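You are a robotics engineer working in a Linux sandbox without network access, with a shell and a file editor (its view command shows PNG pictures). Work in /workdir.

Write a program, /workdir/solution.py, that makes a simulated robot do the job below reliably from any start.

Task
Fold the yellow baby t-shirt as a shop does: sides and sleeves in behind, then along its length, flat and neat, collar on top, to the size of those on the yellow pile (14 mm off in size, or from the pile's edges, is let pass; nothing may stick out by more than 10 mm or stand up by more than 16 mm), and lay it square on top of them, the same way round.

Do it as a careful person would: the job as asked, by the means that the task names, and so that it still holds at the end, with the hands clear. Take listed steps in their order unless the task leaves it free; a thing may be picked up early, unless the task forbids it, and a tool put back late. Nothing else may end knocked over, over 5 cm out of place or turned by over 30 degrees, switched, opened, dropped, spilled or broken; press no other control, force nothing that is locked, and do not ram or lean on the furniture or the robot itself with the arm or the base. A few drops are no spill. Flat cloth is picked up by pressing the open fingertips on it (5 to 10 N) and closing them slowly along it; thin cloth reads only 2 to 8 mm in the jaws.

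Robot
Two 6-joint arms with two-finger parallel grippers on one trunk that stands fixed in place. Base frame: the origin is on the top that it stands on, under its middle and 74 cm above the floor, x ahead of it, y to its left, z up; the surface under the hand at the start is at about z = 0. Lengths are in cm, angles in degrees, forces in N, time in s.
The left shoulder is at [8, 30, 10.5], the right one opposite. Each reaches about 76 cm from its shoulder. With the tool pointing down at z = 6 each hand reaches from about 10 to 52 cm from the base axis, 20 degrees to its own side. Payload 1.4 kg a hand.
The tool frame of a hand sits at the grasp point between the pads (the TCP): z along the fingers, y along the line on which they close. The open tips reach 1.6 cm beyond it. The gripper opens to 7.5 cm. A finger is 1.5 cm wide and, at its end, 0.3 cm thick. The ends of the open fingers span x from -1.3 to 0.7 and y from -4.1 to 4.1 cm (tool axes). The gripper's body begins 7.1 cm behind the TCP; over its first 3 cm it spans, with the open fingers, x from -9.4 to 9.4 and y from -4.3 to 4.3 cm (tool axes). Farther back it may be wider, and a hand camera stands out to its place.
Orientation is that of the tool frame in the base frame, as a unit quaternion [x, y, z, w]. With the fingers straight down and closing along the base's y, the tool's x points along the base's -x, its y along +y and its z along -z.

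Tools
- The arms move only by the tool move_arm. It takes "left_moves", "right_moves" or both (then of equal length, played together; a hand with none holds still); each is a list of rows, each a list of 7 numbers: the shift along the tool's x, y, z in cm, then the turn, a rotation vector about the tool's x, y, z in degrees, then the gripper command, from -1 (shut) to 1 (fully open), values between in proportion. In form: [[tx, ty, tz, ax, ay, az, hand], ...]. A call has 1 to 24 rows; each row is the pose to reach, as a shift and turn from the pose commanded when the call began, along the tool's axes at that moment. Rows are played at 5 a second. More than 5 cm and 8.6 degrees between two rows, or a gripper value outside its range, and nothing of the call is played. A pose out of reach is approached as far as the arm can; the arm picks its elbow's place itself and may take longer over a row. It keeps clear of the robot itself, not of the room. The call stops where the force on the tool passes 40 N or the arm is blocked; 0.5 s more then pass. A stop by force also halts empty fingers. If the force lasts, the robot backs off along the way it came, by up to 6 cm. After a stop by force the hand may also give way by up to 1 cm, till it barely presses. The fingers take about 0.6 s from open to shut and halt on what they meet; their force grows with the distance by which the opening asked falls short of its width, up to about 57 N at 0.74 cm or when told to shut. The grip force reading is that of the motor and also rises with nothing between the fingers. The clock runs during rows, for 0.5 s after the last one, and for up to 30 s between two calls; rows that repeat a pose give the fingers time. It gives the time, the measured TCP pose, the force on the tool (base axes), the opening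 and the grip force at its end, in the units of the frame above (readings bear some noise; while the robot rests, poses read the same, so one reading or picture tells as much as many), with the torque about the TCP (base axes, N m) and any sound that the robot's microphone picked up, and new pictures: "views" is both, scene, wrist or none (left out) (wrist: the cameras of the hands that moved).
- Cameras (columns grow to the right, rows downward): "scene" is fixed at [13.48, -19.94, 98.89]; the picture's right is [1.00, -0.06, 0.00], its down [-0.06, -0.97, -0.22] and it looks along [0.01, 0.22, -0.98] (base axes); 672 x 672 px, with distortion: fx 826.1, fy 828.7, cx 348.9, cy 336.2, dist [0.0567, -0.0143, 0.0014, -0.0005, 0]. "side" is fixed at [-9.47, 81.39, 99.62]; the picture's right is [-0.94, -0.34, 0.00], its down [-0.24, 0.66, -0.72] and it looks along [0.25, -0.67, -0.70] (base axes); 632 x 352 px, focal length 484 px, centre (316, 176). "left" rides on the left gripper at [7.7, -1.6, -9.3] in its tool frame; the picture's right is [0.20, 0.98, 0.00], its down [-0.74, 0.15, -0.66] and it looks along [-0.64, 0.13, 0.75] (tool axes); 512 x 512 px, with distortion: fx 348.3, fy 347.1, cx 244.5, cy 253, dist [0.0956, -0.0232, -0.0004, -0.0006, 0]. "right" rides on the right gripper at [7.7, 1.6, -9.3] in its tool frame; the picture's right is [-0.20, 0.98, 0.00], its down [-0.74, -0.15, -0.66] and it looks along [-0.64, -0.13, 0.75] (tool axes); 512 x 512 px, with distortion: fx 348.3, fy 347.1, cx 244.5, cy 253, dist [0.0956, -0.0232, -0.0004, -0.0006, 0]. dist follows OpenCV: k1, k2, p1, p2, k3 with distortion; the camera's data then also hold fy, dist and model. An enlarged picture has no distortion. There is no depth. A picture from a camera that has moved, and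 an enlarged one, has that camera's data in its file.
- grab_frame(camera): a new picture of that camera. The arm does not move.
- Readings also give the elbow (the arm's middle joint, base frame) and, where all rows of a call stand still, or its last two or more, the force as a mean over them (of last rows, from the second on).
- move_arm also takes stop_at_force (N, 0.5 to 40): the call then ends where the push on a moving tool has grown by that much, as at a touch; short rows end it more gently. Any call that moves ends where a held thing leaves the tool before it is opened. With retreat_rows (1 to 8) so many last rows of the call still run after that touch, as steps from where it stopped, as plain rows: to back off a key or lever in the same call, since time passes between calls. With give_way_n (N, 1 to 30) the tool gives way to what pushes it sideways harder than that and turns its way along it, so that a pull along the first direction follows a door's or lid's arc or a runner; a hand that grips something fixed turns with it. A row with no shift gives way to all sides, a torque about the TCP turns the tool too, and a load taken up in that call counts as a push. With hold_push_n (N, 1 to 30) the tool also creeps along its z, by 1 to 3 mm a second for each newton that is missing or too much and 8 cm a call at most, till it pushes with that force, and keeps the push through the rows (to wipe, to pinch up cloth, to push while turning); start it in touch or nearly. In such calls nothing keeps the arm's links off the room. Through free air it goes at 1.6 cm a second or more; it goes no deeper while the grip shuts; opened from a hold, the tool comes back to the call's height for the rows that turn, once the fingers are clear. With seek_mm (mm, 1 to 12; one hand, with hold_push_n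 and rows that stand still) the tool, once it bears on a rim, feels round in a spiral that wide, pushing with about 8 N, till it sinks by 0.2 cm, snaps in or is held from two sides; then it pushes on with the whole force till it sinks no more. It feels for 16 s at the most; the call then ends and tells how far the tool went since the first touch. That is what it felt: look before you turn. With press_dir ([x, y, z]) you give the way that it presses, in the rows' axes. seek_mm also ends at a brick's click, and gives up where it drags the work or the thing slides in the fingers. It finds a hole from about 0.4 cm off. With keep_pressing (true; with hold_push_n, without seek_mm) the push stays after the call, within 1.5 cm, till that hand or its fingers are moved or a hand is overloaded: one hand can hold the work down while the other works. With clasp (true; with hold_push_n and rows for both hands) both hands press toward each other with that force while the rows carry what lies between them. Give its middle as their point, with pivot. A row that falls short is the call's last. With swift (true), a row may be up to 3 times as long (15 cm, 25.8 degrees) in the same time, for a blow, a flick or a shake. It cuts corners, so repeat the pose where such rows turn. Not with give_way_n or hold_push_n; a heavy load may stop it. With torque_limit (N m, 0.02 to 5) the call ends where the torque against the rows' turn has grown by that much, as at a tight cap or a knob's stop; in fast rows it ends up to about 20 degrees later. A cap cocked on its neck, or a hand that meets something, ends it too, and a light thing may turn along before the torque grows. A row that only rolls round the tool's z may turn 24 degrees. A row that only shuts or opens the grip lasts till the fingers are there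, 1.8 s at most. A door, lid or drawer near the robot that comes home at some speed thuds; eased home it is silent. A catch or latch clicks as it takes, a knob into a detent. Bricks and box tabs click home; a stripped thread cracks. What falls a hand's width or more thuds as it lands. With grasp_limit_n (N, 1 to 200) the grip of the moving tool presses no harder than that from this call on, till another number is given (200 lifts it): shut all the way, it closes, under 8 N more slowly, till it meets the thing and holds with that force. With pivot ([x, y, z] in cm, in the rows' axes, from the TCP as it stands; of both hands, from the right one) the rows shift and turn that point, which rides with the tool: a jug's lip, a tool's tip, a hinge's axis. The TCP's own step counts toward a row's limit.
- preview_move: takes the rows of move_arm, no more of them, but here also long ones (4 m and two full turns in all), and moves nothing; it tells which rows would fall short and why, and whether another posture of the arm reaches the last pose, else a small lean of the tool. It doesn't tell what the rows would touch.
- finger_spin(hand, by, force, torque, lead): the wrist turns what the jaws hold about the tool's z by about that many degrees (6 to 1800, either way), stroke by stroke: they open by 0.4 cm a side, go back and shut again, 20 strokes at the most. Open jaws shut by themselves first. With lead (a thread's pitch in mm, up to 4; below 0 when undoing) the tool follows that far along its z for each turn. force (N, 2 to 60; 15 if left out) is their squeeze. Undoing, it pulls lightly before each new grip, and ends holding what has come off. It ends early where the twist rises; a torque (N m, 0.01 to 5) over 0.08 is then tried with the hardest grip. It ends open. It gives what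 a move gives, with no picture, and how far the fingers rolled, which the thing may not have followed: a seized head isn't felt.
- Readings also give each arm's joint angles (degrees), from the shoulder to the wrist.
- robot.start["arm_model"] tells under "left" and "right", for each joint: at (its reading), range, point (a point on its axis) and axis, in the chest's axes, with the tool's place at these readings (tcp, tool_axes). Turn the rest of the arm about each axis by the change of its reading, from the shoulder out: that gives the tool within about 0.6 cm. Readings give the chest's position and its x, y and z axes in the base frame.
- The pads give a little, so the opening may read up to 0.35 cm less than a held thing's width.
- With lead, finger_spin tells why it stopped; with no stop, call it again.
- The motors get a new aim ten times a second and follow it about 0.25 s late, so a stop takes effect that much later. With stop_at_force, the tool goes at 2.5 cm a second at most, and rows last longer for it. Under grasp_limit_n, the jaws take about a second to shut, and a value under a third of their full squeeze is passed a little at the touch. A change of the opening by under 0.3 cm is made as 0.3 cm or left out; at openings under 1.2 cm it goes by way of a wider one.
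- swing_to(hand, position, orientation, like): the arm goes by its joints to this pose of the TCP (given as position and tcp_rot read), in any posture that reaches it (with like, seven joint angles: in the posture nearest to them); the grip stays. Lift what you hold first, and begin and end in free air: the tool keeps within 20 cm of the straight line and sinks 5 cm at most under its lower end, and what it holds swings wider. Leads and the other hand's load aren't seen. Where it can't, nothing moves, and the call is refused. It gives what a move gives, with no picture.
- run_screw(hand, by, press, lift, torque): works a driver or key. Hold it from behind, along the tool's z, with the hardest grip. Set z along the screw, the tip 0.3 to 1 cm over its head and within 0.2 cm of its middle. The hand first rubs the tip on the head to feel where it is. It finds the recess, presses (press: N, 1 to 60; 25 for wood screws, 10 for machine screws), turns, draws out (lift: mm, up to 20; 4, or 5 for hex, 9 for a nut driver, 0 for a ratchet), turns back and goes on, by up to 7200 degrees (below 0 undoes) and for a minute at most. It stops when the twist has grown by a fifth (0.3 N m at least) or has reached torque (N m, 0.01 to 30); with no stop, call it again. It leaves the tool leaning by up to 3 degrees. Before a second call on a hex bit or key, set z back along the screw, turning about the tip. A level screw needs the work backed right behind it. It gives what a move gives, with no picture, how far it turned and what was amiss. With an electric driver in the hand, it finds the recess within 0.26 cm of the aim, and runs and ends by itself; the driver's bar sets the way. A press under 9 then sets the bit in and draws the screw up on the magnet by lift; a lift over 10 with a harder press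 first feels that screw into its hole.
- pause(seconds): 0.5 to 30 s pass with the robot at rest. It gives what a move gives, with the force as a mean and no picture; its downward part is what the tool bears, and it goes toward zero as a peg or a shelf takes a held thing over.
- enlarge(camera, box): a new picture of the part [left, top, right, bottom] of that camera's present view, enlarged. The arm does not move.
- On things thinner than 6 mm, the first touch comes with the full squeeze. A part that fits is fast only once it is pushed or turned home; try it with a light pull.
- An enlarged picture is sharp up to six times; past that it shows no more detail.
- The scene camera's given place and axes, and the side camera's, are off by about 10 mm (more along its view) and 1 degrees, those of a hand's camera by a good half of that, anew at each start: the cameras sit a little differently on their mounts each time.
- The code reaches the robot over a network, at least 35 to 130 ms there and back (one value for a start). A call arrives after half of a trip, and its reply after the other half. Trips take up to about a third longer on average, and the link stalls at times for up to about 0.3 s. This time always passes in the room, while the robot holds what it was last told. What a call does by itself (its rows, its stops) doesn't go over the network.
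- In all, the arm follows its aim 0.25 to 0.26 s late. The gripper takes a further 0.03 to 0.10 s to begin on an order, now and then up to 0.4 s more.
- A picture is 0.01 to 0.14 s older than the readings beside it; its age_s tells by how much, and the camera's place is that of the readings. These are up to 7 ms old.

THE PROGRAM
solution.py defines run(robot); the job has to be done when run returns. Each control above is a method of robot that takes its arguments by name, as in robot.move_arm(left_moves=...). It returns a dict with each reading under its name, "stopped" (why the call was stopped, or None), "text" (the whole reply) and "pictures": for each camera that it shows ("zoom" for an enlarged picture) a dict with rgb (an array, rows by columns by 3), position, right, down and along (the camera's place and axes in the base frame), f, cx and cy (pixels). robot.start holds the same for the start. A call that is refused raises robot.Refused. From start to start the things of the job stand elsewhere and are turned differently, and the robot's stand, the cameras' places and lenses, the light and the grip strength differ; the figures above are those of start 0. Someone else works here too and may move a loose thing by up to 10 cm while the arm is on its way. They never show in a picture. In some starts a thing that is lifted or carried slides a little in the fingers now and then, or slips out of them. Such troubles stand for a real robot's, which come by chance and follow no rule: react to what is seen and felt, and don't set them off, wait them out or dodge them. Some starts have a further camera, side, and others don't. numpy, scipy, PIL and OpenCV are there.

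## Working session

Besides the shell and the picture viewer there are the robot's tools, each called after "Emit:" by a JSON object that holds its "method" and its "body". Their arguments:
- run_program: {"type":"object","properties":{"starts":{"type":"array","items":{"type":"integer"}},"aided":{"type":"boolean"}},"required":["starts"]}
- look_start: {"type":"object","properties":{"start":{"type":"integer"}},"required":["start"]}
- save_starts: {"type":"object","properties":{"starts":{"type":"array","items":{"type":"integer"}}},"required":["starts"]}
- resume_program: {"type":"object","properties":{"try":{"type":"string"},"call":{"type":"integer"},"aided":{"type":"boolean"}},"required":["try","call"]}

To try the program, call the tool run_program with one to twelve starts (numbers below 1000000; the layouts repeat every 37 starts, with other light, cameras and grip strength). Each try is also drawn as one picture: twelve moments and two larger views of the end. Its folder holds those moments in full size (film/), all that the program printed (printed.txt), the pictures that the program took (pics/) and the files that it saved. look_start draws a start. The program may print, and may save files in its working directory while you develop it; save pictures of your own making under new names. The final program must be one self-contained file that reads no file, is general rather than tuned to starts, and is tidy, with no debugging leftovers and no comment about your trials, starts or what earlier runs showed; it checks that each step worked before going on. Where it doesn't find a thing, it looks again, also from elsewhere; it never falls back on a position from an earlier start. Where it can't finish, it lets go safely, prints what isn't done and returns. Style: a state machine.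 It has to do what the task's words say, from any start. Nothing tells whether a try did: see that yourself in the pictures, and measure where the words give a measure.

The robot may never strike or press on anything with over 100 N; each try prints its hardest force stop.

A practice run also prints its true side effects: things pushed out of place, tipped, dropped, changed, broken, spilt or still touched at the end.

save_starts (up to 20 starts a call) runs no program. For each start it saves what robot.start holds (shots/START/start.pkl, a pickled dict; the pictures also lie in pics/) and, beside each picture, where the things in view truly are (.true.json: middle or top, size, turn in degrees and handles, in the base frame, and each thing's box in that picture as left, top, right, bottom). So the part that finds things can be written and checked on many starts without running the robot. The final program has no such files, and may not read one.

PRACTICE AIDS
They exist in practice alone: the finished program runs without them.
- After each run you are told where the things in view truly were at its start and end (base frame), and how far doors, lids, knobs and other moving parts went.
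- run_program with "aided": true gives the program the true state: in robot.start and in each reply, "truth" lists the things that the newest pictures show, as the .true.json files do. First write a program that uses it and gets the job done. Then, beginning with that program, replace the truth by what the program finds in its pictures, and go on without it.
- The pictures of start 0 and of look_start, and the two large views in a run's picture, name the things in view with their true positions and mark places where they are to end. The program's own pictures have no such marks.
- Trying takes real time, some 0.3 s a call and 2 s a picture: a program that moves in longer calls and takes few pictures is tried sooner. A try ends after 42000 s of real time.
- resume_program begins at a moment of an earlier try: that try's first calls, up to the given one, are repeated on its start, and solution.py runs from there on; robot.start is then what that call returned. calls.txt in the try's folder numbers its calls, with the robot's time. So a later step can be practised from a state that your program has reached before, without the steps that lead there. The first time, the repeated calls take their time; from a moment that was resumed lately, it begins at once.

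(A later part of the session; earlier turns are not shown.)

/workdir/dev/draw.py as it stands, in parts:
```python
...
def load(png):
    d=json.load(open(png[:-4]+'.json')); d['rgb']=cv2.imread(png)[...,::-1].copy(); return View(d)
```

View /workdir/tmp/a.jpg

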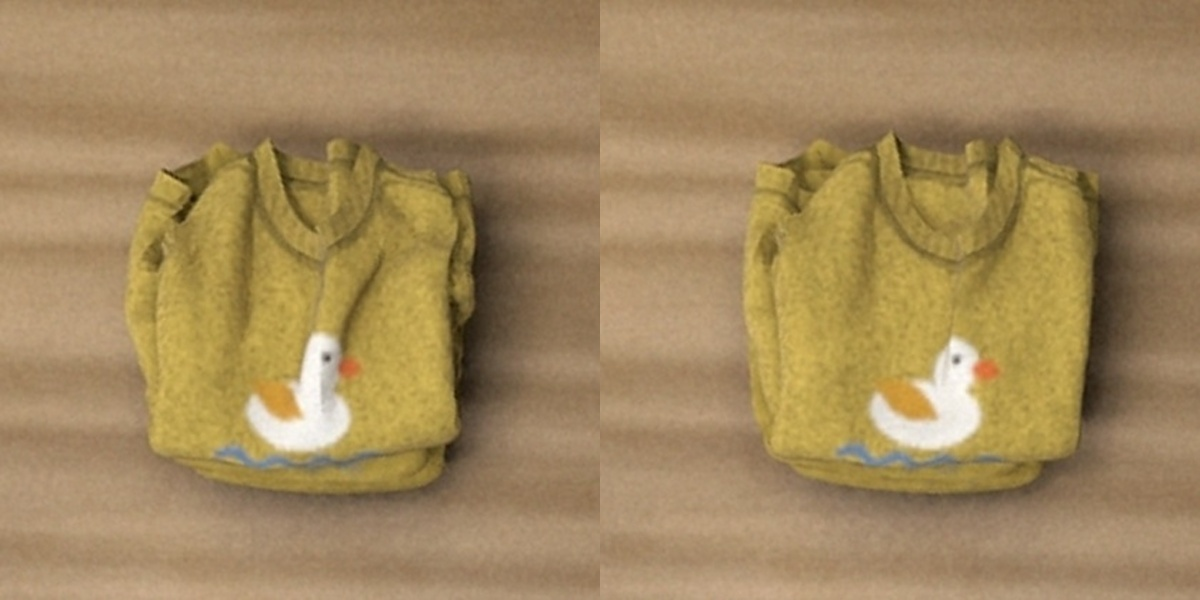

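```bash
cd /workdir && cp -r src tmp/src_ctx11b
ls runs/093_start27/ runs/093_start27/pics | tr '\n' ' '; python3 - <<'E'
import cv2,numpy as np,pickle
R='/workdir/runs/093_start27/'
a=[cv2.resize(cv2.imread(R+f),(600,600),interpolation=cv2.INTER_CUBIC) for f in('p14.jpg','p16.jpg')]
cv2.imwrite('/workdir/tmp/a.jpg',np.hstack(a))
for s in('stack_103','smooth_128','put_back_132'):
    import sys; sys.path[:0]=['/workdir/src']; d=pickle.load(open(R+s+'.pkl','rb'))['truth']; d=d['things'] if isinstance(d,dict) else d
    print(s,[x for x in d if 'yellow' in x['name']])
print([x for x in d if 'folded' in x['name']][:1])
E
```

```text
runs/093_start27/: calls.txt check_stack_124.pkl fetch_pile_102.pkl fetch_pile_92.pkl fetch_pile_97.pkl film film.png log.txt p01.jpg p02.jpg p03.jpg p04.jpg p05.jpg p06.jpg p07.jpg p08.jpg p09.jpg p10.jpg p11.jpg p12.jpg p13.jpg p14.jpg p15.jpg p16.jpg pics printed.txt put_back_132.pkl smooth_128.pkl solution.py stack_103.pkl turn_packet_78.pkl turn_packet_82.pkl turn_packet_86.pkl turn_packet_90.pkl  runs/093_start27/pics: 107_scene.json 107_scene.png 112_scene.json 112_scene.png 117_scene.json 117_scene.png 122_scene.json 122_scene.png 123_scene.json 123_scene.png 128_scene.json 128_scene.png 129_scene.json 129_scene.png 133_scene.json 133_scene.png 134_scene.json 134_scene.png 135_scene.json 135_scene.png 138_scene.json 138_scene.png 143_left.json 143_left.png 144_scene.json 144_scene.png 146_left.json 146_left.png 147_scene.json 147_scene.png 149_left.json 149_left.png 150_scene.json 150_scene.png 152_left.json 152_left.png 153_scene.json 153_scene.png 157_scene.json 157_scene.png 158_side.json 158_side.png 159_zoom.json 159_zoom.png 166_scene.json 166_scene.png stack_103 [{'name': 'yellow baby t-shirt', 'centre': [19.2, -1.1, 1.0], 'corners':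 [[12.0, 6.9, 2.2], [9.1, -7.0, 0.2], [26.9, -8.7, 1.9], [26.3, 6.8, 0.8]], 'top_z': 3.1, 'own_corners': [[13.2, 3.5, 1.2], [12.6, -5.8, 1.0], [16.6, 2.3, 1.9], [14.1, -2.5, 0.9]], 'lies_open': 0.31, 'neck': [9.7, -2.4, 0.2]}]
smooth_128 [{'name': 'yellow baby t-shirt', 'centre': [36.9, -0.3, 7.6], 'corners': [[30.7, -7.4, 7.1], [44.1, -8.5, 7.0], [44.3, 6.6, 7.6], [30.6, 7.6, 6.9]], 'top_z': 10.9, 'own_corners': [[42.8, 4.6, 6.8], [43.3, -5.5, 7.4], [38.9, 3.0, 6.5], [40.9, -1.7, 7.5]], 'lies_open': 0.27, 'neck': [45.3, -1.4, 7.0]}]
put_back_132 [{'name': 'yellow baby t-shirt', 'centre': [37.1, -1.4, 7.2], 'corners': [[30.6, -8.8, 5.8], [44.6, -9.9, 6.2], [44.7, 7.1, 7.6], [30.6, 6.7, 7.0]], 'top_z': 9.9, 'own_corners': [[43.2, 3.5, 6.8], [44.2, -7.2, 7.1], [39.2, 1.8, 6.5], [41.3, -2.9, 7.1]], 'lies_open': 0.28, 'neck': [45.5, -3.3, 6.5]}]
[{'name': 'folded baby t-shirt', 'centre': [38.0, 0.4, 5.0], 'size': [16.3, 17.8, 2.0], 'yaw': -94.0, 'tilt': 0, 'foot_top_z': [4.0, 6.0]}]
```

View /workdir/tmp/a.jpg

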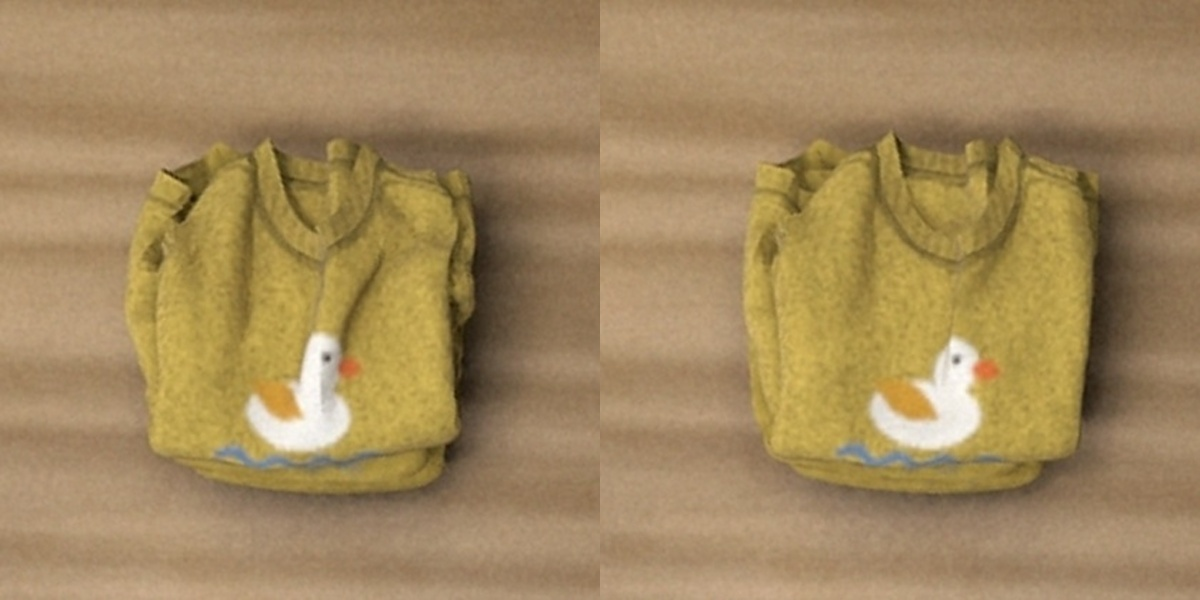

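```bash
cd /workdir && wc -l src/*.py dev/*.py && cat src/motion.py
```

```text
   196 src/hands.py
   333 src/job.py
   414 src/motion.py
   405 src/vision.py
    15 dev/after.py
    15 dev/draw.py
   127 dev/e.py
     5 dev/ed.py
    13 dev/fake.py
    31 dev/g.py
    13 dev/grid.py
    72 dev/h.py
    86 dev/j.py
     7 dev/k.py
     9 dev/last.py
   129 dev/lib.py
   190 dev/mot.py
   305 dev/p.py
     9 dev/row.py
     7 dev/st.py
    78 dev/steps.py
    13 dev/sum.py
    20 dev/tv.py
    18 dev/x.py
  2510 total
import copy
import re

import cv2
import numpy as np
from scipy import ndimage, optimize
from scipy.spatial.transform import Rotation

HANDS = ("left", "right")
SIDE = {"left": 1, "right": -1}
OTHER = {"left": "right", "right": "left"}
PILE_HALF, PILE_HEIGHT = np.array([8.15, 8.9]), 6


class Trouble(Exception):
    """A step did not go as it should."""


# ---------------------------------------------------------------- geometry

def heading(degrees):
    angle = np.radians(degrees)
    return np.stack([np.cos(angle), np.sin(angle)], -1)


def bearing(vector):
    vector = np.asarray(vector)
    return np.degrees(np.arctan2(vector[..., 1], vector[..., 0]))


def wrap(degrees, period=360):
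    return (degrees + period / 2) % period - period / 2


def unit(vector):
    return np.asarray(vector) / max(np.linalg.norm(vector), 1e-9)


def at(point, height):
    return np.array([point[0], point[1], height], float)


def distance(a, b):
    return float(np.linalg.norm(np.subtract(a, b)))


class Frame:
    """Coordinates on the table: across to the left, and along toward the collar."""

    def __init__(self, origin, angle):
        self.origin, self.angle = np.array(origin, float), float(angle)
        self.up, self.left = heading(angle), heading(angle + 90)

    def point(self, across, along):
        return self.origin + np.multiply.outer(across, self.left) + np.multiply.outer(along, self.up)

    def local(self, points):
        return (np.asarray(points) - self.origin) @ np.array([self.left, self.up]).T

    def shifted(self, across, along, turn=0):
        return Frame(self.point(across, along), self.angle + turn)

    def side(self, hand):
        """The sign of across on this hand's side."""
        return SIDE[hand] * np.sign(self.left[1])


# ---------------------------------------------------------------- arms

DOWN = Rotation.from_quat([0, 1, 0, 0])
TIP = np.array([0, 0, 1.6])
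# Balls (x, y, z, radius) round the left hand, from its fingertips, in tool axes.
HAND_BALLS = np.array([[-.5, 3, -4.6, 2.5], [-.5, -3, -4.6, 2.5], [-7, 3.5, -9, 2.5], [-7, -3.5, -9, 2.5],
                       [-2.5, 0, -10, 4], [8.7, -1.8, -12.4, 1.6], [-4.6, 0, -17, 4.2]])
RADII = np.r_[HAND_BALLS[:, 3], 4, 5.2, 3.8, 3.8, 7, 4.5, 4.5, 5]
# Capsules (end, end, radius) round the left half of the robot's fixed parts.
BODY = (((.8, 0, 0), (-.3, 0, 5.7), 5.4), ((-.3, 0, 5.7), (-9, 0, 39), 3.2),
        ((6, 30, 0), (6, 30, 11.8), 6.5), ((5.5, 23.6, 3.5), (5.5, 36.4, 3.5), 5.4))
FARTHEST_X = 55.5


def tool_rotation(turns):
    """Tool orientations from rows of (yaw, lean of the fingers along x, along y)."""
    yaw, along_x, along_y = np.radians(np.atleast_2d(turns)).T
    zero = 0 * yaw
    return (Rotation.from_rotvec(np.c_[along_y, -along_x, zero])
            * Rotation.from_rotvec(np.c_[zero, zero, yaw]) * DOWN)


def tool_turns(rotation):
    """The inverse of tool_rotation."""
    fingers = rotation.apply([0, 0, 1])
    lean = np.degrees(np.arccos(np.clip(-fingers[2], -1, 1))) * unit(fingers[:2])
    upright = (tool_rotation([0, *lean])[0] * DOWN.inv()).inv() * rotation
    return np.r_[bearing(-upright.apply([1, 0, 0])), lean]


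def turn_between(nodes, others):
    """The angle that the tool would turn through from each node to the other, at its fastest rate."""
    shares = np.linspace(0, 1, 5)[:, None, None]
    rotations = [tool_rotation(turns[:, 3:]) for turns in nodes + shares * (others - nodes)]
    return 4 * np.degrees(np.max([(a.inv() * b).magnitude() for a, b in zip(rotations, rotations[1:])], 0))


def body_gap(balls):
    centres = balls[:, :9].copy()
    centres[..., 1] = np.abs(centres[..., 1])
    gap = np.inf
    for start, end, radius in BODY:
        axis = np.subtract(end, start)
        share = np.clip((centres - start) @ axis / (axis @ axis), 0, 1)
        apart = np.linalg.norm(centres - start - share[..., None] * axis, axis=-1)
        gap = np.minimum(gap, (apart - radius - RADII[:9]).min(-1))
    return gap


def arm_gap(balls, others):
    squares = (balls ** 2).sum(-1)[..., None] + (others ** 2).sum(-1) - 2 * balls @ others.T
    return (np.sqrt(np.maximum(squares, 0)) - RADII[:, None] - RADII).min((-1, -2))


class Arm:
    """Closed-form kinematics of one arm."""

    def __init__(self, model, chest):
        joints = [0, 1, 3, 4, 5, 6]
        point, axis = np.array(model["point"]) + chest, np.array(model["axis"])
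        axes = np.array(model["tool_axes"]).T
        tip = np.array(model["tcp"]) + chest + axes @ TIP
        wrist = point[6] + axis[6] * ((point[5] - point[6]) @ axis[6])
        self.range = np.array(model["range"])[joints]
        self.base = point[0][:2]
        self.wrist = axes.T @ (wrist - tip) * [1, 0, 1]
        chain = np.array([[distance(p[:2], self.base), p[2]] for p in (point[1], point[3], point[4], wrist)])
        self.shoulder, self.links = chain[0], np.linalg.norm(np.diff(chain, axis=0), axis=1)
        self.sign = np.round([axis[0][2], 1, 1, 1, axis[5][0], axis[6][2]])
        self.zero = np.zeros(6)
        self.zero = np.array(model["at"])[joints] - self.solve(tip, axes[None])[0][0]

    def radial(self, point):
        return bearing(np.asarray(point)[..., :2] - self.base)

    def solve(self, tip, axes):
        """Joint angles, their least margin to a limit, and the balls round the arm."""
        upper, fore, last = self.links
        wrist = tip + axes @ self.wrist
        reach = np.linalg.norm(wrist[:, :2] - self.base, axis=1)
        out = (wrist[:, :2] - self.base) / reach[:, None]
        fingers = axes[:, :, 2]
        sideways = fingers[:, 1] * out[:, 0] - fingers[:, 0] * out[:, 1]
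        pitch = np.arctan2(fingers[:, 2], (fingers[:, :2] * out).sum(1))
        pitch -= 2 * np.pi * (pitch > np.pi / 2)
        knuckle = np.c_[reach - last * np.cos(pitch), wrist[:, 2] - last * np.sin(pitch)]
        span = knuckle - self.shoulder
        cosine = ((span ** 2).sum(1) - upper ** 2 - fore ** 2) / (2 * upper * fore)
        bend = np.arccos(np.clip(cosine, -1, 1))
        rise = np.arctan2(span[:, 1], span[:, 0]) + np.arctan2(fore * np.sin(bend), upper + fore * np.cos(bend))
        normal = np.c_[-np.sin(pitch)[:, None] * out, np.cos(pitch)]
        roll = np.arctan2(-(axes[:, :, 1] * normal).sum(1), -(axes[:, :, 0] * normal).sum(1))
        angles = np.degrees(np.c_[np.arctan2(out[:, 1], out[:, 0]), -rise, bend, rise - bend - pitch,
                                  np.arcsin(np.clip(sideways, -1, 1)), roll]) * self.sign + self.zero
        margin = np.minimum(angles - self.range[:, 0], self.range[:, 1] - angles).min(1)
        margin = np.minimum.reduce([margin, 300 * (.995 - np.abs(cosine)), 4 * (reach - 5)])
        elbow = self.shoulder + upper * np.c_[np.cos(rise), np.sin(rise)]
        shoulder, elbow, knuckle = (np.c_[self.base + p[:, :1] * out, p[:, 1]]
                                    for p in (0 * elbow + self.shoulder, elbow, knuckle))
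        hand = tip + (axes @ (HAND_BALLS[:, :3] * [1, np.sign(self.base[1]), 1]).T).transpose(0, 2, 1)
        links = [wrist + 6 * normal, knuckle, .7 * knuckle + .3 * elbow, .4 * knuckle + .6 * elbow, elbow,
                 .7 * elbow + .3 * shoulder, .45 * elbow + .55 * shoulder, .2 * elbow + .8 * shoulder]
        return angles, margin, np.concatenate([hand, np.stack(links, 1)], 1)


# ---------------------------------------------------------------- planning and moving

# Weights on straying from the wished yaw, lean along the jaws' line, and lean across it.
FREE, LOOSE, HOLD, EXACT, TOUCH = (0, .1, .1), (.1, .1, .1), (1, .4, .4), (3, 6, 6), (4, 80, 4)
YAW_STEPS, LEAN_STEPS = np.arange(-180, 180, 15.), np.arange(-40, 41, 8.)
STRAYS = np.stack(np.meshgrid(YAW_STEPS, LEAN_STEPS, LEAN_STEPS, indexing="ij"), -1)


class Stop:
    """A place on a hand's path: fingertips, the line the jaws close on, and the fingers' lean."""

    def __init__(self, tip, jaws=None, firm=FREE, lean=(0, 0), speed=22):
        self.tip, self.lean = np.array(tip, float), np.array(lean, float)
        self.jaws, self.firm, self.speed = jaws, firm, speed

    def shifted(self, by):
        return Stop(self.tip + by, self.jaws, self.firm, self.lean, self.speed)


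class Plan:
    """Nodes (tip, yaw, lean) for each hand; marks are the nodes of the stops."""

    def __init__(self, nodes, speeds, marks, cost, clash):
        self.nodes, self.speeds, self.marks, self.cost, self.clash = nodes, speeds, marks, cost, clash
        self.done = 0

    @property
    def feasible(self):
        return self.clash < .8


class Motion:
    """Plans hand orientations that keep the arms clear, and plays the paths."""

    def __init__(self, robot):
        self.robot, self.reading = robot, robot.start
        chest = np.array(robot.start["chest position"])
        self.arm = {h: Arm(robot.start["arm_model"][h], chest) for h in HANDS}
        self.aim = {h: self.measured(h) for h in HANDS}
        self.grip = {h: self.opening(h) for h in HANDS}
        self.pile, self.pile_top, self.astray = None, PILE_HEIGHT, set()

    def tip(self, hand):
        rotation = Rotation.from_quat(self.reading[hand + "_tcp_rot"])
        return np.array(self.reading[hand + "_position"]) + rotation.apply(TIP)

    def opening(self, hand):
        return self.reading[hand + "_opening"]

    def measured(self, hand):
        return np.r_[self.tip(hand), tool_turns(Rotation.from_quat(self.reading[hand + "_tcp_rot"]))]

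    def balls(self, hand, node):
        return self.arm[hand].solve(node[:3], tool_rotation(node[3:]).as_matrix())[2][0]

    def plan(self, paths):
        """paths gives equally many stops for each hand that moves."""
        steps, marks = [], []
        for i in range(len(next(iter(paths.values())))):
            count = 1
            for hand, path in paths.items():
                way = distance(path[i].tip, path[i - 1].tip if i else self.aim[hand][:3])
                free = FREE in (path[i].firm, path[max(i - 1, 0)].firm)
                turn = 0 if free else abs(wrap(path[i].jaws - path[max(i - 1, 0)].jaws))
                count = max(count, int(np.ceil(max(way / 5, turn / 40))), 4 * (free and (i == 0 or way > 8)))
            steps.append(count)
            marks.append(sum(steps))
        wishes = {h: self.wishes(h, path, marks) for h, path in paths.items()}
        options = {h: [self.options(h, *node) for node in zip(*wishes[h])] for h in paths}
        balls = {h: [self.balls(h, self.aim[h])] * marks[-1] if h not in paths else None for h in HANDS}
        best = None
        for first in paths:
            nodes, costs, trial = {}, {}, dict(balls)
            for hand in (first, OTHER[first], first) if len(paths) == 2 else (first,):
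                nodes[hand], trial[hand], costs[hand] = self.search(
                    hand, wishes[hand][0], options[hand], trial[OTHER[hand]])
            cost, clash = sum(c[0] for c in costs.values()), max(c[1] for c in costs.values())
            if best is None or cost < best.cost:
                speeds = np.repeat([stop.speed for stop in paths[first]], steps)
                best = Plan(nodes, speeds, marks, cost, clash)
            if clash <= 0:
                break
        return best

    def wishes(self, hand, path, marks):
        """The wished node, and its weights, at each step of the path; free moves bow round the arm's foot."""
        arm, start, steps = self.arm[hand], self.aim[hand], np.arange(1, marks[-1] + 1)
        stops = np.array([np.r_[start[:3], start[4:]]] + [
            np.r_[s.tip, s.lean + (s.firm != EXACT) * np.clip(2 * (s.tip[2] - 13), 0, 50) * heading(arm.radial(s.tip))]
            for s in path])
        nodes = np.array([np.interp(steps, [0] + marks, column) for column in stops.T]).T
        places, yaws, before = [0], [start[3]], None
        for stop, mark in zip(path, marks):
            if stop.jaws is not None or mark == marks[-1]:
                yaw = arm.radial(stop.tip) if stop.jaws is None else stop.jaws + 90
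                held = before is not None and FREE not in (before.firm, stop.firm)
                places.append(mark)
                yaws.append(yaws[-1] + (wrap(stop.jaws - before.jaws) if held else wrap(yaw - yaws[-1], 180)))
                before = stop
        firm = np.array([FREE] + [stop.firm for stop in path])
        ahead = np.searchsorted(marks, steps) + 1
        weights = np.where(np.isin(steps, marks)[:, None], firm[ahead], np.minimum(firm[ahead], firm[ahead - 1]))
        reach = np.interp(steps, [0] + marks, np.linalg.norm(stops[:, :2] - arm.base, axis=1))
        turn = np.interp(steps, [0] + marks, arm.radial(stops))
        free = weights[:, 0] == 0
        nodes[free, :2] = (arm.base + reach[:, None] * heading(turn))[free]
        return np.insert(nodes, 3, np.interp(steps, places, yaws), axis=1), weights

    def options(self, hand, node, weights):
        """Cost, clearance and balls of every orientation near the wished one."""
        strays = STRAYS.reshape(-1, 3)
        usable = np.flatnonzero(np.abs(wrap(strays[:, 0], 180)) <= (45 if weights[0] else 90))
        _, margin, balls = self.arm[hand].solve(node[:3], tool_rotation(node[3:] + strays[usable]).as_matrix())
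        keep = margin >= min(-3, np.sort(margin)[-30])
        usable, strays, margin, balls = usable[keep], strays[usable[keep]], margin[keep], balls[keep]
        under = balls[:, 2:12, 2] - RADII[2:12]
        if self.pile is not None:
            beyond = np.abs(self.pile.local(balls[:, 2:12, :2])) - PILE_HALF
            beside = np.linalg.norm(np.maximum(beyond, 0), axis=-1) - RADII[2:12] - 2
            under = np.minimum(under, np.maximum(beside, under - self.pile_top - 1.5))
        gap = np.minimum.reduce([body_gap(balls), under.min(1) + .5, (margin - 5) / 2,
                                 FARTHEST_X - (balls[..., 0] + RADII).max(1) + 1.5])
        along = (strays[:, 1:] * heading(node[3] + strays[:, 0] + 90)).sum(1)
        across = (strays[:, 1:] ** 2).sum(1) - along ** 2
        cost = (weights[0] * (wrap(strays[:, 0], 180) / 20) ** 2 + (weights[1] * along ** 2 + weights[2] * across) / 400
                + .1 * (wrap(node[3] + strays[:, 0] - self.arm[hand].radial(node)) / 90) ** 2)
        return usable, cost, gap, balls

    def search(self, hand, wishes, options, others):
        """The cheapest smooth chain of orientations, by dynamic programming."""
        yaw_change = np.abs(wrap(YAW_STEPS[:, None] - YAW_STEPS))
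        lean_cost = ((LEAN_STEPS[:, None] - LEAN_STEPS) / 16) ** 2
        changes = ((yaw_change / 45) ** 2 + 1e4 * (yaw_change > 60), lean_cost, lean_cost)
        total = np.full(STRAYS.shape[:3], 1e6)
        total[tuple(np.array(total.shape) // 2)] = 0
        tables, gaps = [], []
        for k, (usable, cost, gap, balls) in enumerate(options):
            if others is not None:
                gap = np.minimum(gap, arm_gap(balls, others[k]) - .5)
            for axis, change in enumerate(changes):
                total = np.moveaxis((np.moveaxis(total, axis, -1)[..., None] + change).min(-2), -1, axis)
            own = np.full(total.size, 1e5)
            own[usable] = cost + 4 * np.maximum(0, 1.5 - gap) ** 2
            total = total + own.reshape(total.shape)
            tables.append(total)
            gaps.append(gap)
        nodes, balls, clash, onward = [], [], -np.inf, 0
        for k in reversed(range(len(options))):
            best = np.argmin(tables[k] + onward)
            i, j, m = np.unravel_index(best, total.shape)
            onward = changes[0][i][:, None, None] + changes[1][j][:, None] + changes[2][m]
            option = min(np.searchsorted(options[k][0], best), len(gaps[k]) - 1)
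            nodes.insert(0, wishes[k] + np.r_[0, 0, 0, STRAYS[i, j, m]])
            balls.insert(0, options[k][3][option])
            clash = max(clash, -gaps[k][option] if options[k][0][option] == best else 99)
        nodes = np.array([self.aim[hand]] + nodes)
        nodes[:, 3] = np.degrees(np.unwrap(np.radians(nodes[:, 3])))
        return nodes, balls, (total.min(), clash)

    def play(self, plan, upto=-1, **options):
        """Go on along a plan up to one of its stops."""
        if not plan.feasible:
            raise Trouble("no clear path for the arms")
        first, last = plan.done, plan.marks[upto]
        nodes = {h: np.vstack([self.aim[h], n[first + 1:last + 1]]) for h, n in plan.nodes.items()}
        for n in nodes.values():
            n[0, 3] = n[1, 3] + wrap(n[0, 3] - n[1, 3])
        rows = np.full(last - first, 1e-3)
        for n in nodes.values():
            shifts = np.linalg.norm(np.diff(n[:, :3], axis=0), axis=1)
            rows = np.maximum.reduce([rows, shifts * 5 / plan.speeds[first:last], turn_between(n[:-1], n[1:]) / 7.5])
        clock = np.r_[0, np.cumsum(rows)]
        ends = clock[[0] + [m - first for m in plan.marks if first < m <= last]]
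        times = np.concatenate([np.linspace(a, b, int(np.ceil(b - a)) + 1)[1:] for a, b in zip(ends, ends[1:])])
        plan.done = last
        self.send({h: np.array([np.interp(times, clock, c) for c in n.T]).T for h, n in nodes.items()}, **options)

    def go(self, paths, **options):
        self.play(self.plan(paths), **options)

    def shift(self, shifts, rows=1, **options):
        """A short straight move with the orientation kept."""
        self.send({h: self.aim[h] + np.linspace(0, np.r_[by, 0, 0, 0], rows + 1)[1:] for h, by in shifts.items()},
                  **options)

    def send(self, nodes, opening=None, over=1, views="none", **options):
        """Play nodes as rows; the jaws go to the opening over the first rows."""
        detours = 0
        while count := len(next(iter(nodes.values()))):
            moves, grips = {}, {}
            for hand, n in nodes.items():
                n, back = n[:24], tool_rotation(self.aim[hand][3:])[0].inv()
                rotation = tool_rotation(n[:, 3:])
                shift = back.apply(n[:, :3] - rotation.apply(TIP) - self.aim[hand][:3]) + TIP
                grips[hand] = np.interp(np.arange(len(n)) + 1, [0, over],
                                        [self.grip[hand], self.grip[hand] if opening is None else opening])
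                moves[hand + "_moves"] = np.c_[shift, (back * rotation).as_rotvec(degrees=True),
                                               np.clip(grips[hand] / 3.75 - 1, -1, 1)].tolist()
            try:
                self.reading = self.robot.move_arm(**moves, **options, views=views if count <= 24 else "none")
            except self.robot.Refused as refusal:
                raise Trouble(f"move refused: {refusal}")
            short = re.search(r"out of reach[^\n]*?row (\d+)[^\n]*?short by ([\d.]+)", self.reading["text"])
            row = int(short.group(1)) if short else min(count, 24)
            for hand, n in nodes.items():
                self.aim[hand], self.grip[hand] = n[row - 1].copy(), grips[hand][row - 1]
                if self.reading["stopped"] or f"{hand} hand out of reach" in self.reading["text"]:
                    kept = 3 * (not self.reading["stopped"] and float(short.group(2)) < .8)
                    self.aim[hand][kept:] = self.measured(hand)[kept:]
                    self.astray.add(hand)
            if self.reading["stopped"]:
                raise Trouble(self.reading["stopped"])
            if not short:
                nodes = {h: n[24:] for h, n in nodes.items()}
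                continue
            detours += 1
            if row >= count and all(distance(self.aim[h][:3], n[-1, :3]) < 1.5 for h, n in nodes.items()):
                return
            if detours > 3:
                raise Trouble("a pose is out of reach")
            nodes = self.rejoined({h: n[min(row + 1, count - 1):] for h, n in nodes.items()})

    def settle(self):
        """After a move was cut short, command the intended pose anew, since rows count from the last command."""
        while self.astray:
            hand = self.astray.pop()
            rotation = tool_rotation(self.aim[hand][3:])[0]
            try:
                self.reading = self.robot.swing_to(
                    hand=hand, position=(self.aim[hand][:3] - rotation.apply(TIP)).tolist(),
                    orientation=rotation.as_quat().tolist(), like=list(self.reading[hand + "_joint angles"]))
            except self.robot.Refused:
                self.aim[hand] = self.measured(hand)

    def rejoined(self, nodes):
        """Nodes with rows put before them that lead there from the present pose."""
        steps = {}
        for hand, n in nodes.items():
            self.aim[hand][3] = n[0, 3] + wrap(self.aim[hand][3] - n[0, 3])
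            steps[hand] = n[0] - self.aim[hand]
        rows = 1 + int(max(max(np.linalg.norm(s[:3]) / 3, np.linalg.norm(s[3:]) / 5) for s in steps.values()))
        return {h: np.vstack([np.linspace(self.aim[h], n[0], rows + 1)[1:], n[1:]]) for h, n in nodes.items()}
```

```bash
cd /workdir && cat src/hands.py
```

```text
from vision import *

# ---------------------------------------------------------------- handling cloth

STEADY = (1, 1, 1)
EMPTY = .1
HOVER, PRESS = 2.2, -.8
WIDE = 7.5
SCOOP_LEAN, FLIP_SKEW = 35, 17
PARK = np.array([15, 50, 14])
DIAMOND = np.array([[1, 0, 0], [0, 1, 0], [-1, 0, 0], [0, -1, 0]])


class Grip:
    """Where a hand takes the cloth: a point on its edge, the way into it, how deep, and the fingers' lean that way."""

    def __init__(self, point, inward, bite=2, opening=4, lean=0):
        self.point, self.inward, self.opening = np.array(point), np.array(inward), opening
        self.jaws, self.lean = bearing(inward), self.inward * lean
        self.slide, self.sweep = np.zeros(3), at(self.inward * opening / 4, 0)
        self.held = self.point + self.inward * bite
        self.shut = self.held - self.sweep[:2]

    def approach(self, hover=HOVER):
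        """Stops high above the cloth, twice just over it for a look and a correction, and pressing on it."""
        over = Stop(at(self.shut, hover), self.jaws, TOUCH, self.lean, 14)
        return [Stop(at(self.shut, 8), self.jaws), over, over,
                Stop(at(self.shut, PRESS), self.jaws, TOUCH, self.lean, 6)]


class Scoop(Grip):
    """A leaning grip whose lower finger slides in under a thick edge and stays there while the jaws shut."""

    def __init__(self, point, inward, depth, opening):
        super().__init__(point, inward, depth, opening, SCOOP_LEAN)
        cosine, sine = heading(SCOOP_LEAN)
        self.slide, self.sweep = at(self.inward * (1 + depth), 0), -at(self.inward * cosine, sine) * opening / 2
        self.shut = self.held


def arc(start, end, jaws, rise, rest, swing=0, tilt=0, lean=0, roll=0):
    """Stops that carry a held edge over in a bow."""
    middle, way, radius = (start + end) / 2, unit(end - start), distance(start, end) / 2
    return [Stop(at(middle - way * radius * np.cos(np.pi * share) + swing * np.sin(np.pi * share),
                    .4 + (rest - .4) * share + rise * radius * np.sin(np.pi * share)),
                 jaws + roll * share, STEADY, lean - way * tilt * share, speed=14) for share in (.2, .4, .6, .8, 1)]


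def leaving(stop, way):
    """Two stops that lead opened fingers off the cloth."""
    return [Stop(stop.tip + at(way, .3 * np.linalg.norm(way)), stop.jaws, STEADY, stop.lean, speed=10),
            Stop(stop.tip + at(1.7 * way, 6), stop.jaws, HOLD, .7 * stop.lean)]


def side_scoops(shape, frame, along, depth, opening, skew=0):
    """Scoops on both side edges, their fingers turned by skew away from the collar."""
    sides = {h: frame.side(h) * frame.left for h in HANDS}
    return {h: Scoop(shape.edge(frame.point(0, along), side), heading(skew) @ [-side, -frame.up], depth, opening)
            for h, side in sides.items()}


def tipped(frame, across, along, height, raised, slope, speed):
    """A stop for a hand holding a side of face-down cloth whose collar end is raised about the frame's across line.

    The fingers point into the cloth at a slope out of its plane, so the cloth bends at the jaws but is not twisted.
    """
    lengthwise, face = (heading(raised - turn) @ [at(frame.up, 0), [0, 0, 1]] for turn in (0, 90))
    inward = heading(FLIP_SKEW) @ [at(-np.sign(across) * frame.left, 0), -lengthwise]
    fingers, width = heading(slope) @ [inward, face], np.cross(face, inward)
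    yaw, *lean = tool_turns(Rotation.from_matrix(np.c_[width, np.cross(fingers, width), fingers]))
    return Stop(at(frame.point(across, along), height), yaw - 90, EXACT, lean, speed)


class Hands(Motion):
    """Looking, pinching and pressing."""

    def __init__(self, robot):
        super().__init__(robot)
        self.calibration = Calibration(robot.start["pictures"]["scene"])
        self.mount = {h: np.zeros(3) for h in HANDS}

    def park(self):
        """Both arms out to their sides, clear of the scene camera's view."""
        places = {h: PARK * [1, SIDE[h], 1] for h in HANDS}
        paths = {h: [Stop(at(self.aim[h], max(self.aim[h][2], 13)), self.aim[h][3] + 90, LOOSE, self.aim[h][4:] / 2),
                     Stop(places[h])] for h in HANDS if distance(self.aim[h][:3], places[h]) > 2}
        if paths:
            self.go(paths)
        self.settle()

    def scene(self):
        view = self.calibration.view(self.robot.grab_frame(camera="scene")["pictures"]["scene"])
        for hand in HANDS:
            view.blank_balls(self.balls(hand, self.aim[hand])[6:], RADII[6:] + .5)
        return view

    def wrist(self, hand):
        """The view of a hand's camera after the last move, set right by the fingertips in it."""
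        view = View(self.reading.get("pictures", {}).get(hand) or self.robot.grab_frame(camera=hand)["pictures"][hand])
        error = mount_error(view, np.array(self.reading[hand + "_position"]),
                            Rotation.from_quat(self.reading[hand + "_tcp_rot"]), self.opening(hand))
        if error is not None:
            self.mount[hand] = error
        return view.moved(np.r_[self.mount[hand] @ view.axes, 0, 0, 0])

    def overlook(self, point):
        """The view of the nearer hand's camera from straight above a point."""
        hand, plans = "left" if point[1] > 0 else "right", []
        for turn in (90, -90, 130, -130):
            way = heading(self.arm[hand].radial(point) + turn)
            plan = self.plan({hand: [Stop(at(point - 3 * way, 18), bearing(way) + 90, STEADY, 34 * way - 10 * heading(self.arm[hand].radial(point)))]})
            downward = -tool_rotation(plan.nodes[hand][-1, 3:])[0].apply([-.64, 0, .75])[2]
            plans.append((plan.cost + 500 * (1 - downward), turn, plan))
        self.play(min(plans)[2], opening=WIDE, views="wrist")
        return self.wrist(hand)

    def offset(self, hand, shape):
        """How far the cloth near a hovering hand lies from where the scene picture had it."""
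        view, tip = self.wrist(hand).blank(self.pile, PILE_HALF + 1.5, PILE_HEIGHT + .5), self.tip(hand)
        doubt = 2 if shape.map.view.sees(tip + DIAMOND * 4) else 3
        _, shift, fit = register(view, tip, shape, 8, doubt)
        self.log('REG', hand, shift.round(1), round(fit, 2))
        return -shift if fit > .8 and np.linalg.norm(shift) < doubt else np.zeros(2)

    def confirm(self, shape):
        """Make sure that the cloth still lies where it was seen."""
        now = Map([self.scene()], shape.map.height)
        probes = shape.outline[shape.seen], shape.outward[shape.seen]
        inside, outside = (look_up(now.labels, probes[0] + depth * probes[1]) for depth in (-1.5, 1.5))
        before = look_up(shape.map.labels, probes[0] + 1.5 * probes[1])
        if np.mean((inside == TABLE) | ((outside == CLOTH) & (before == TABLE))) > .12:
            raise Trouble("the shirt has been moved")

    def plan_grips(self, paths, grips, pressing):
        """Plan with the hands where their jaws will shut, then set them back by the sweep until they press."""
        plan = self.plan(paths)
        for hand, grip in grips.items():
            plan.nodes[hand][1:plan.marks[pressing] + 1, :3] -= grip.slide + grip.sweep
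        return plan

    def take(self, paths, grips, shape, thin=True):
        """Pinch at the paths' fourth stop and return the rest; thin cloth is first checked with the wrist cameras."""
        self.play(self.plan_grips(paths, grips, 3), 1, opening=max(g.opening for g in grips.values()),
                  views="wrist" if thin else "none")
        self.confirm(shape)
        shifts = {h: at(self.offset(h, shape) + self.aim[h][:2] - self.tip(h)[:2], 0) if thin else 0 for h in grips}
        plan = self.plan_grips({h: [stop.shifted(shifts[h]) for stop in paths[h][2:]] for h in grips}, grips, 1)
        self.play(plan, 1)
        self.pinch(grips)
        return plan

    def pinch(self, grips):
        """Close pressing fingers along the cloth; where they stay empty, reach a little farther in."""
        for attempt in range(3):
            if attempt:
                self.shift({h: (0, 0, 0) for h in grips}, opening=max(g.opening for g in grips.values()))
                self.shift({h: at(.4 * g.inward, 3) - g.slide - g.sweep for h, g in grips.items()}, rows=2)
                self.shift({h: at(.4 * g.inward, -3.1) for h, g in grips.items()}, rows=3)
            if any(g.slide.any() for g in grips.values()):
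                self.send({h: np.r_[self.aim[h][:2], self.tip(h)[2], self.aim[h][3:]]
                           + np.linspace(0, np.r_[g.slide[:2], .4, 0, 0, 0], 4) for h, g in grips.items()})
            self.shift({h: g.sweep for h, g in grips.items()}, rows=2, opening=0, over=2)
            grips = {h: g for h, g in grips.items() if self.opening(h) < EMPTY}
            if not grips:
                return
        raise Trouble("the fingers do not get hold of the cloth")

    def let_go(self, plan, opening=2):
        """Carry on to the last stop but two, open the fingers there, and lead them away."""
        self.play(plan, -3)
        self.shift({h: (0, 0, 0) for h in plan.nodes}, opening=opening)
        self.play(plan)

    def drag(self, way, height, turn=0):
        """Press open fingertips on something and draw it along, with the hand and jaws' line that suit best."""
        lengths = np.r_[0, np.cumsum(np.linalg.norm(np.diff(way, axis=0), axis=1))]
        plans, start, shares = [], way[0], lengths / max(lengths[-1], 1e-6)
        for hand in (h for h in HANDS if distance(self.arm[h].base, start) < 55):
            for jaws in self.arm[hand].radial(np.mean(way, 0)) - turn / 2 + np.array([90, 45, 0, -45]):
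                plans.append(self.plan({hand: [
                    Stop(at(start, height + 8), jaws), Stop(at(start, height + 4), jaws, TOUCH, speed=14),
                    *(Stop(at(point, height), jaws + turn * share, TOUCH, speed=8) for point, share in zip(way, shares)),
                    Stop(at(way[-1], height + 8), jaws + turn, HOLD)]}))
        if not plans:
            raise Trouble("something lies out of reach")
        self.play(min(plans, key=lambda plan: plan.cost), opening=WIDE)

    def dab(self, frame, spots, floor, opening):
        """Press two fingertips down at each of some places given in a frame."""
        middle = frame.point(*np.mean(spots, 0))
        hand, jaws = min(HANDS, key=lambda h: abs(distance(self.arm[h].base, middle) - 30)), frame.angle + 90
        path = [Stop(at(frame.point(*spots[0]), floor + 8), jaws)]
        for spot in spots:
            path += [Stop(at(frame.point(*spot), floor + height), jaws, HOLD, speed=speed)
                     for height, speed in ((4.5, 22), (0, 10), (-.05, 1), (4.5, 22))]
        self.go({hand: path}, opening=opening)
```

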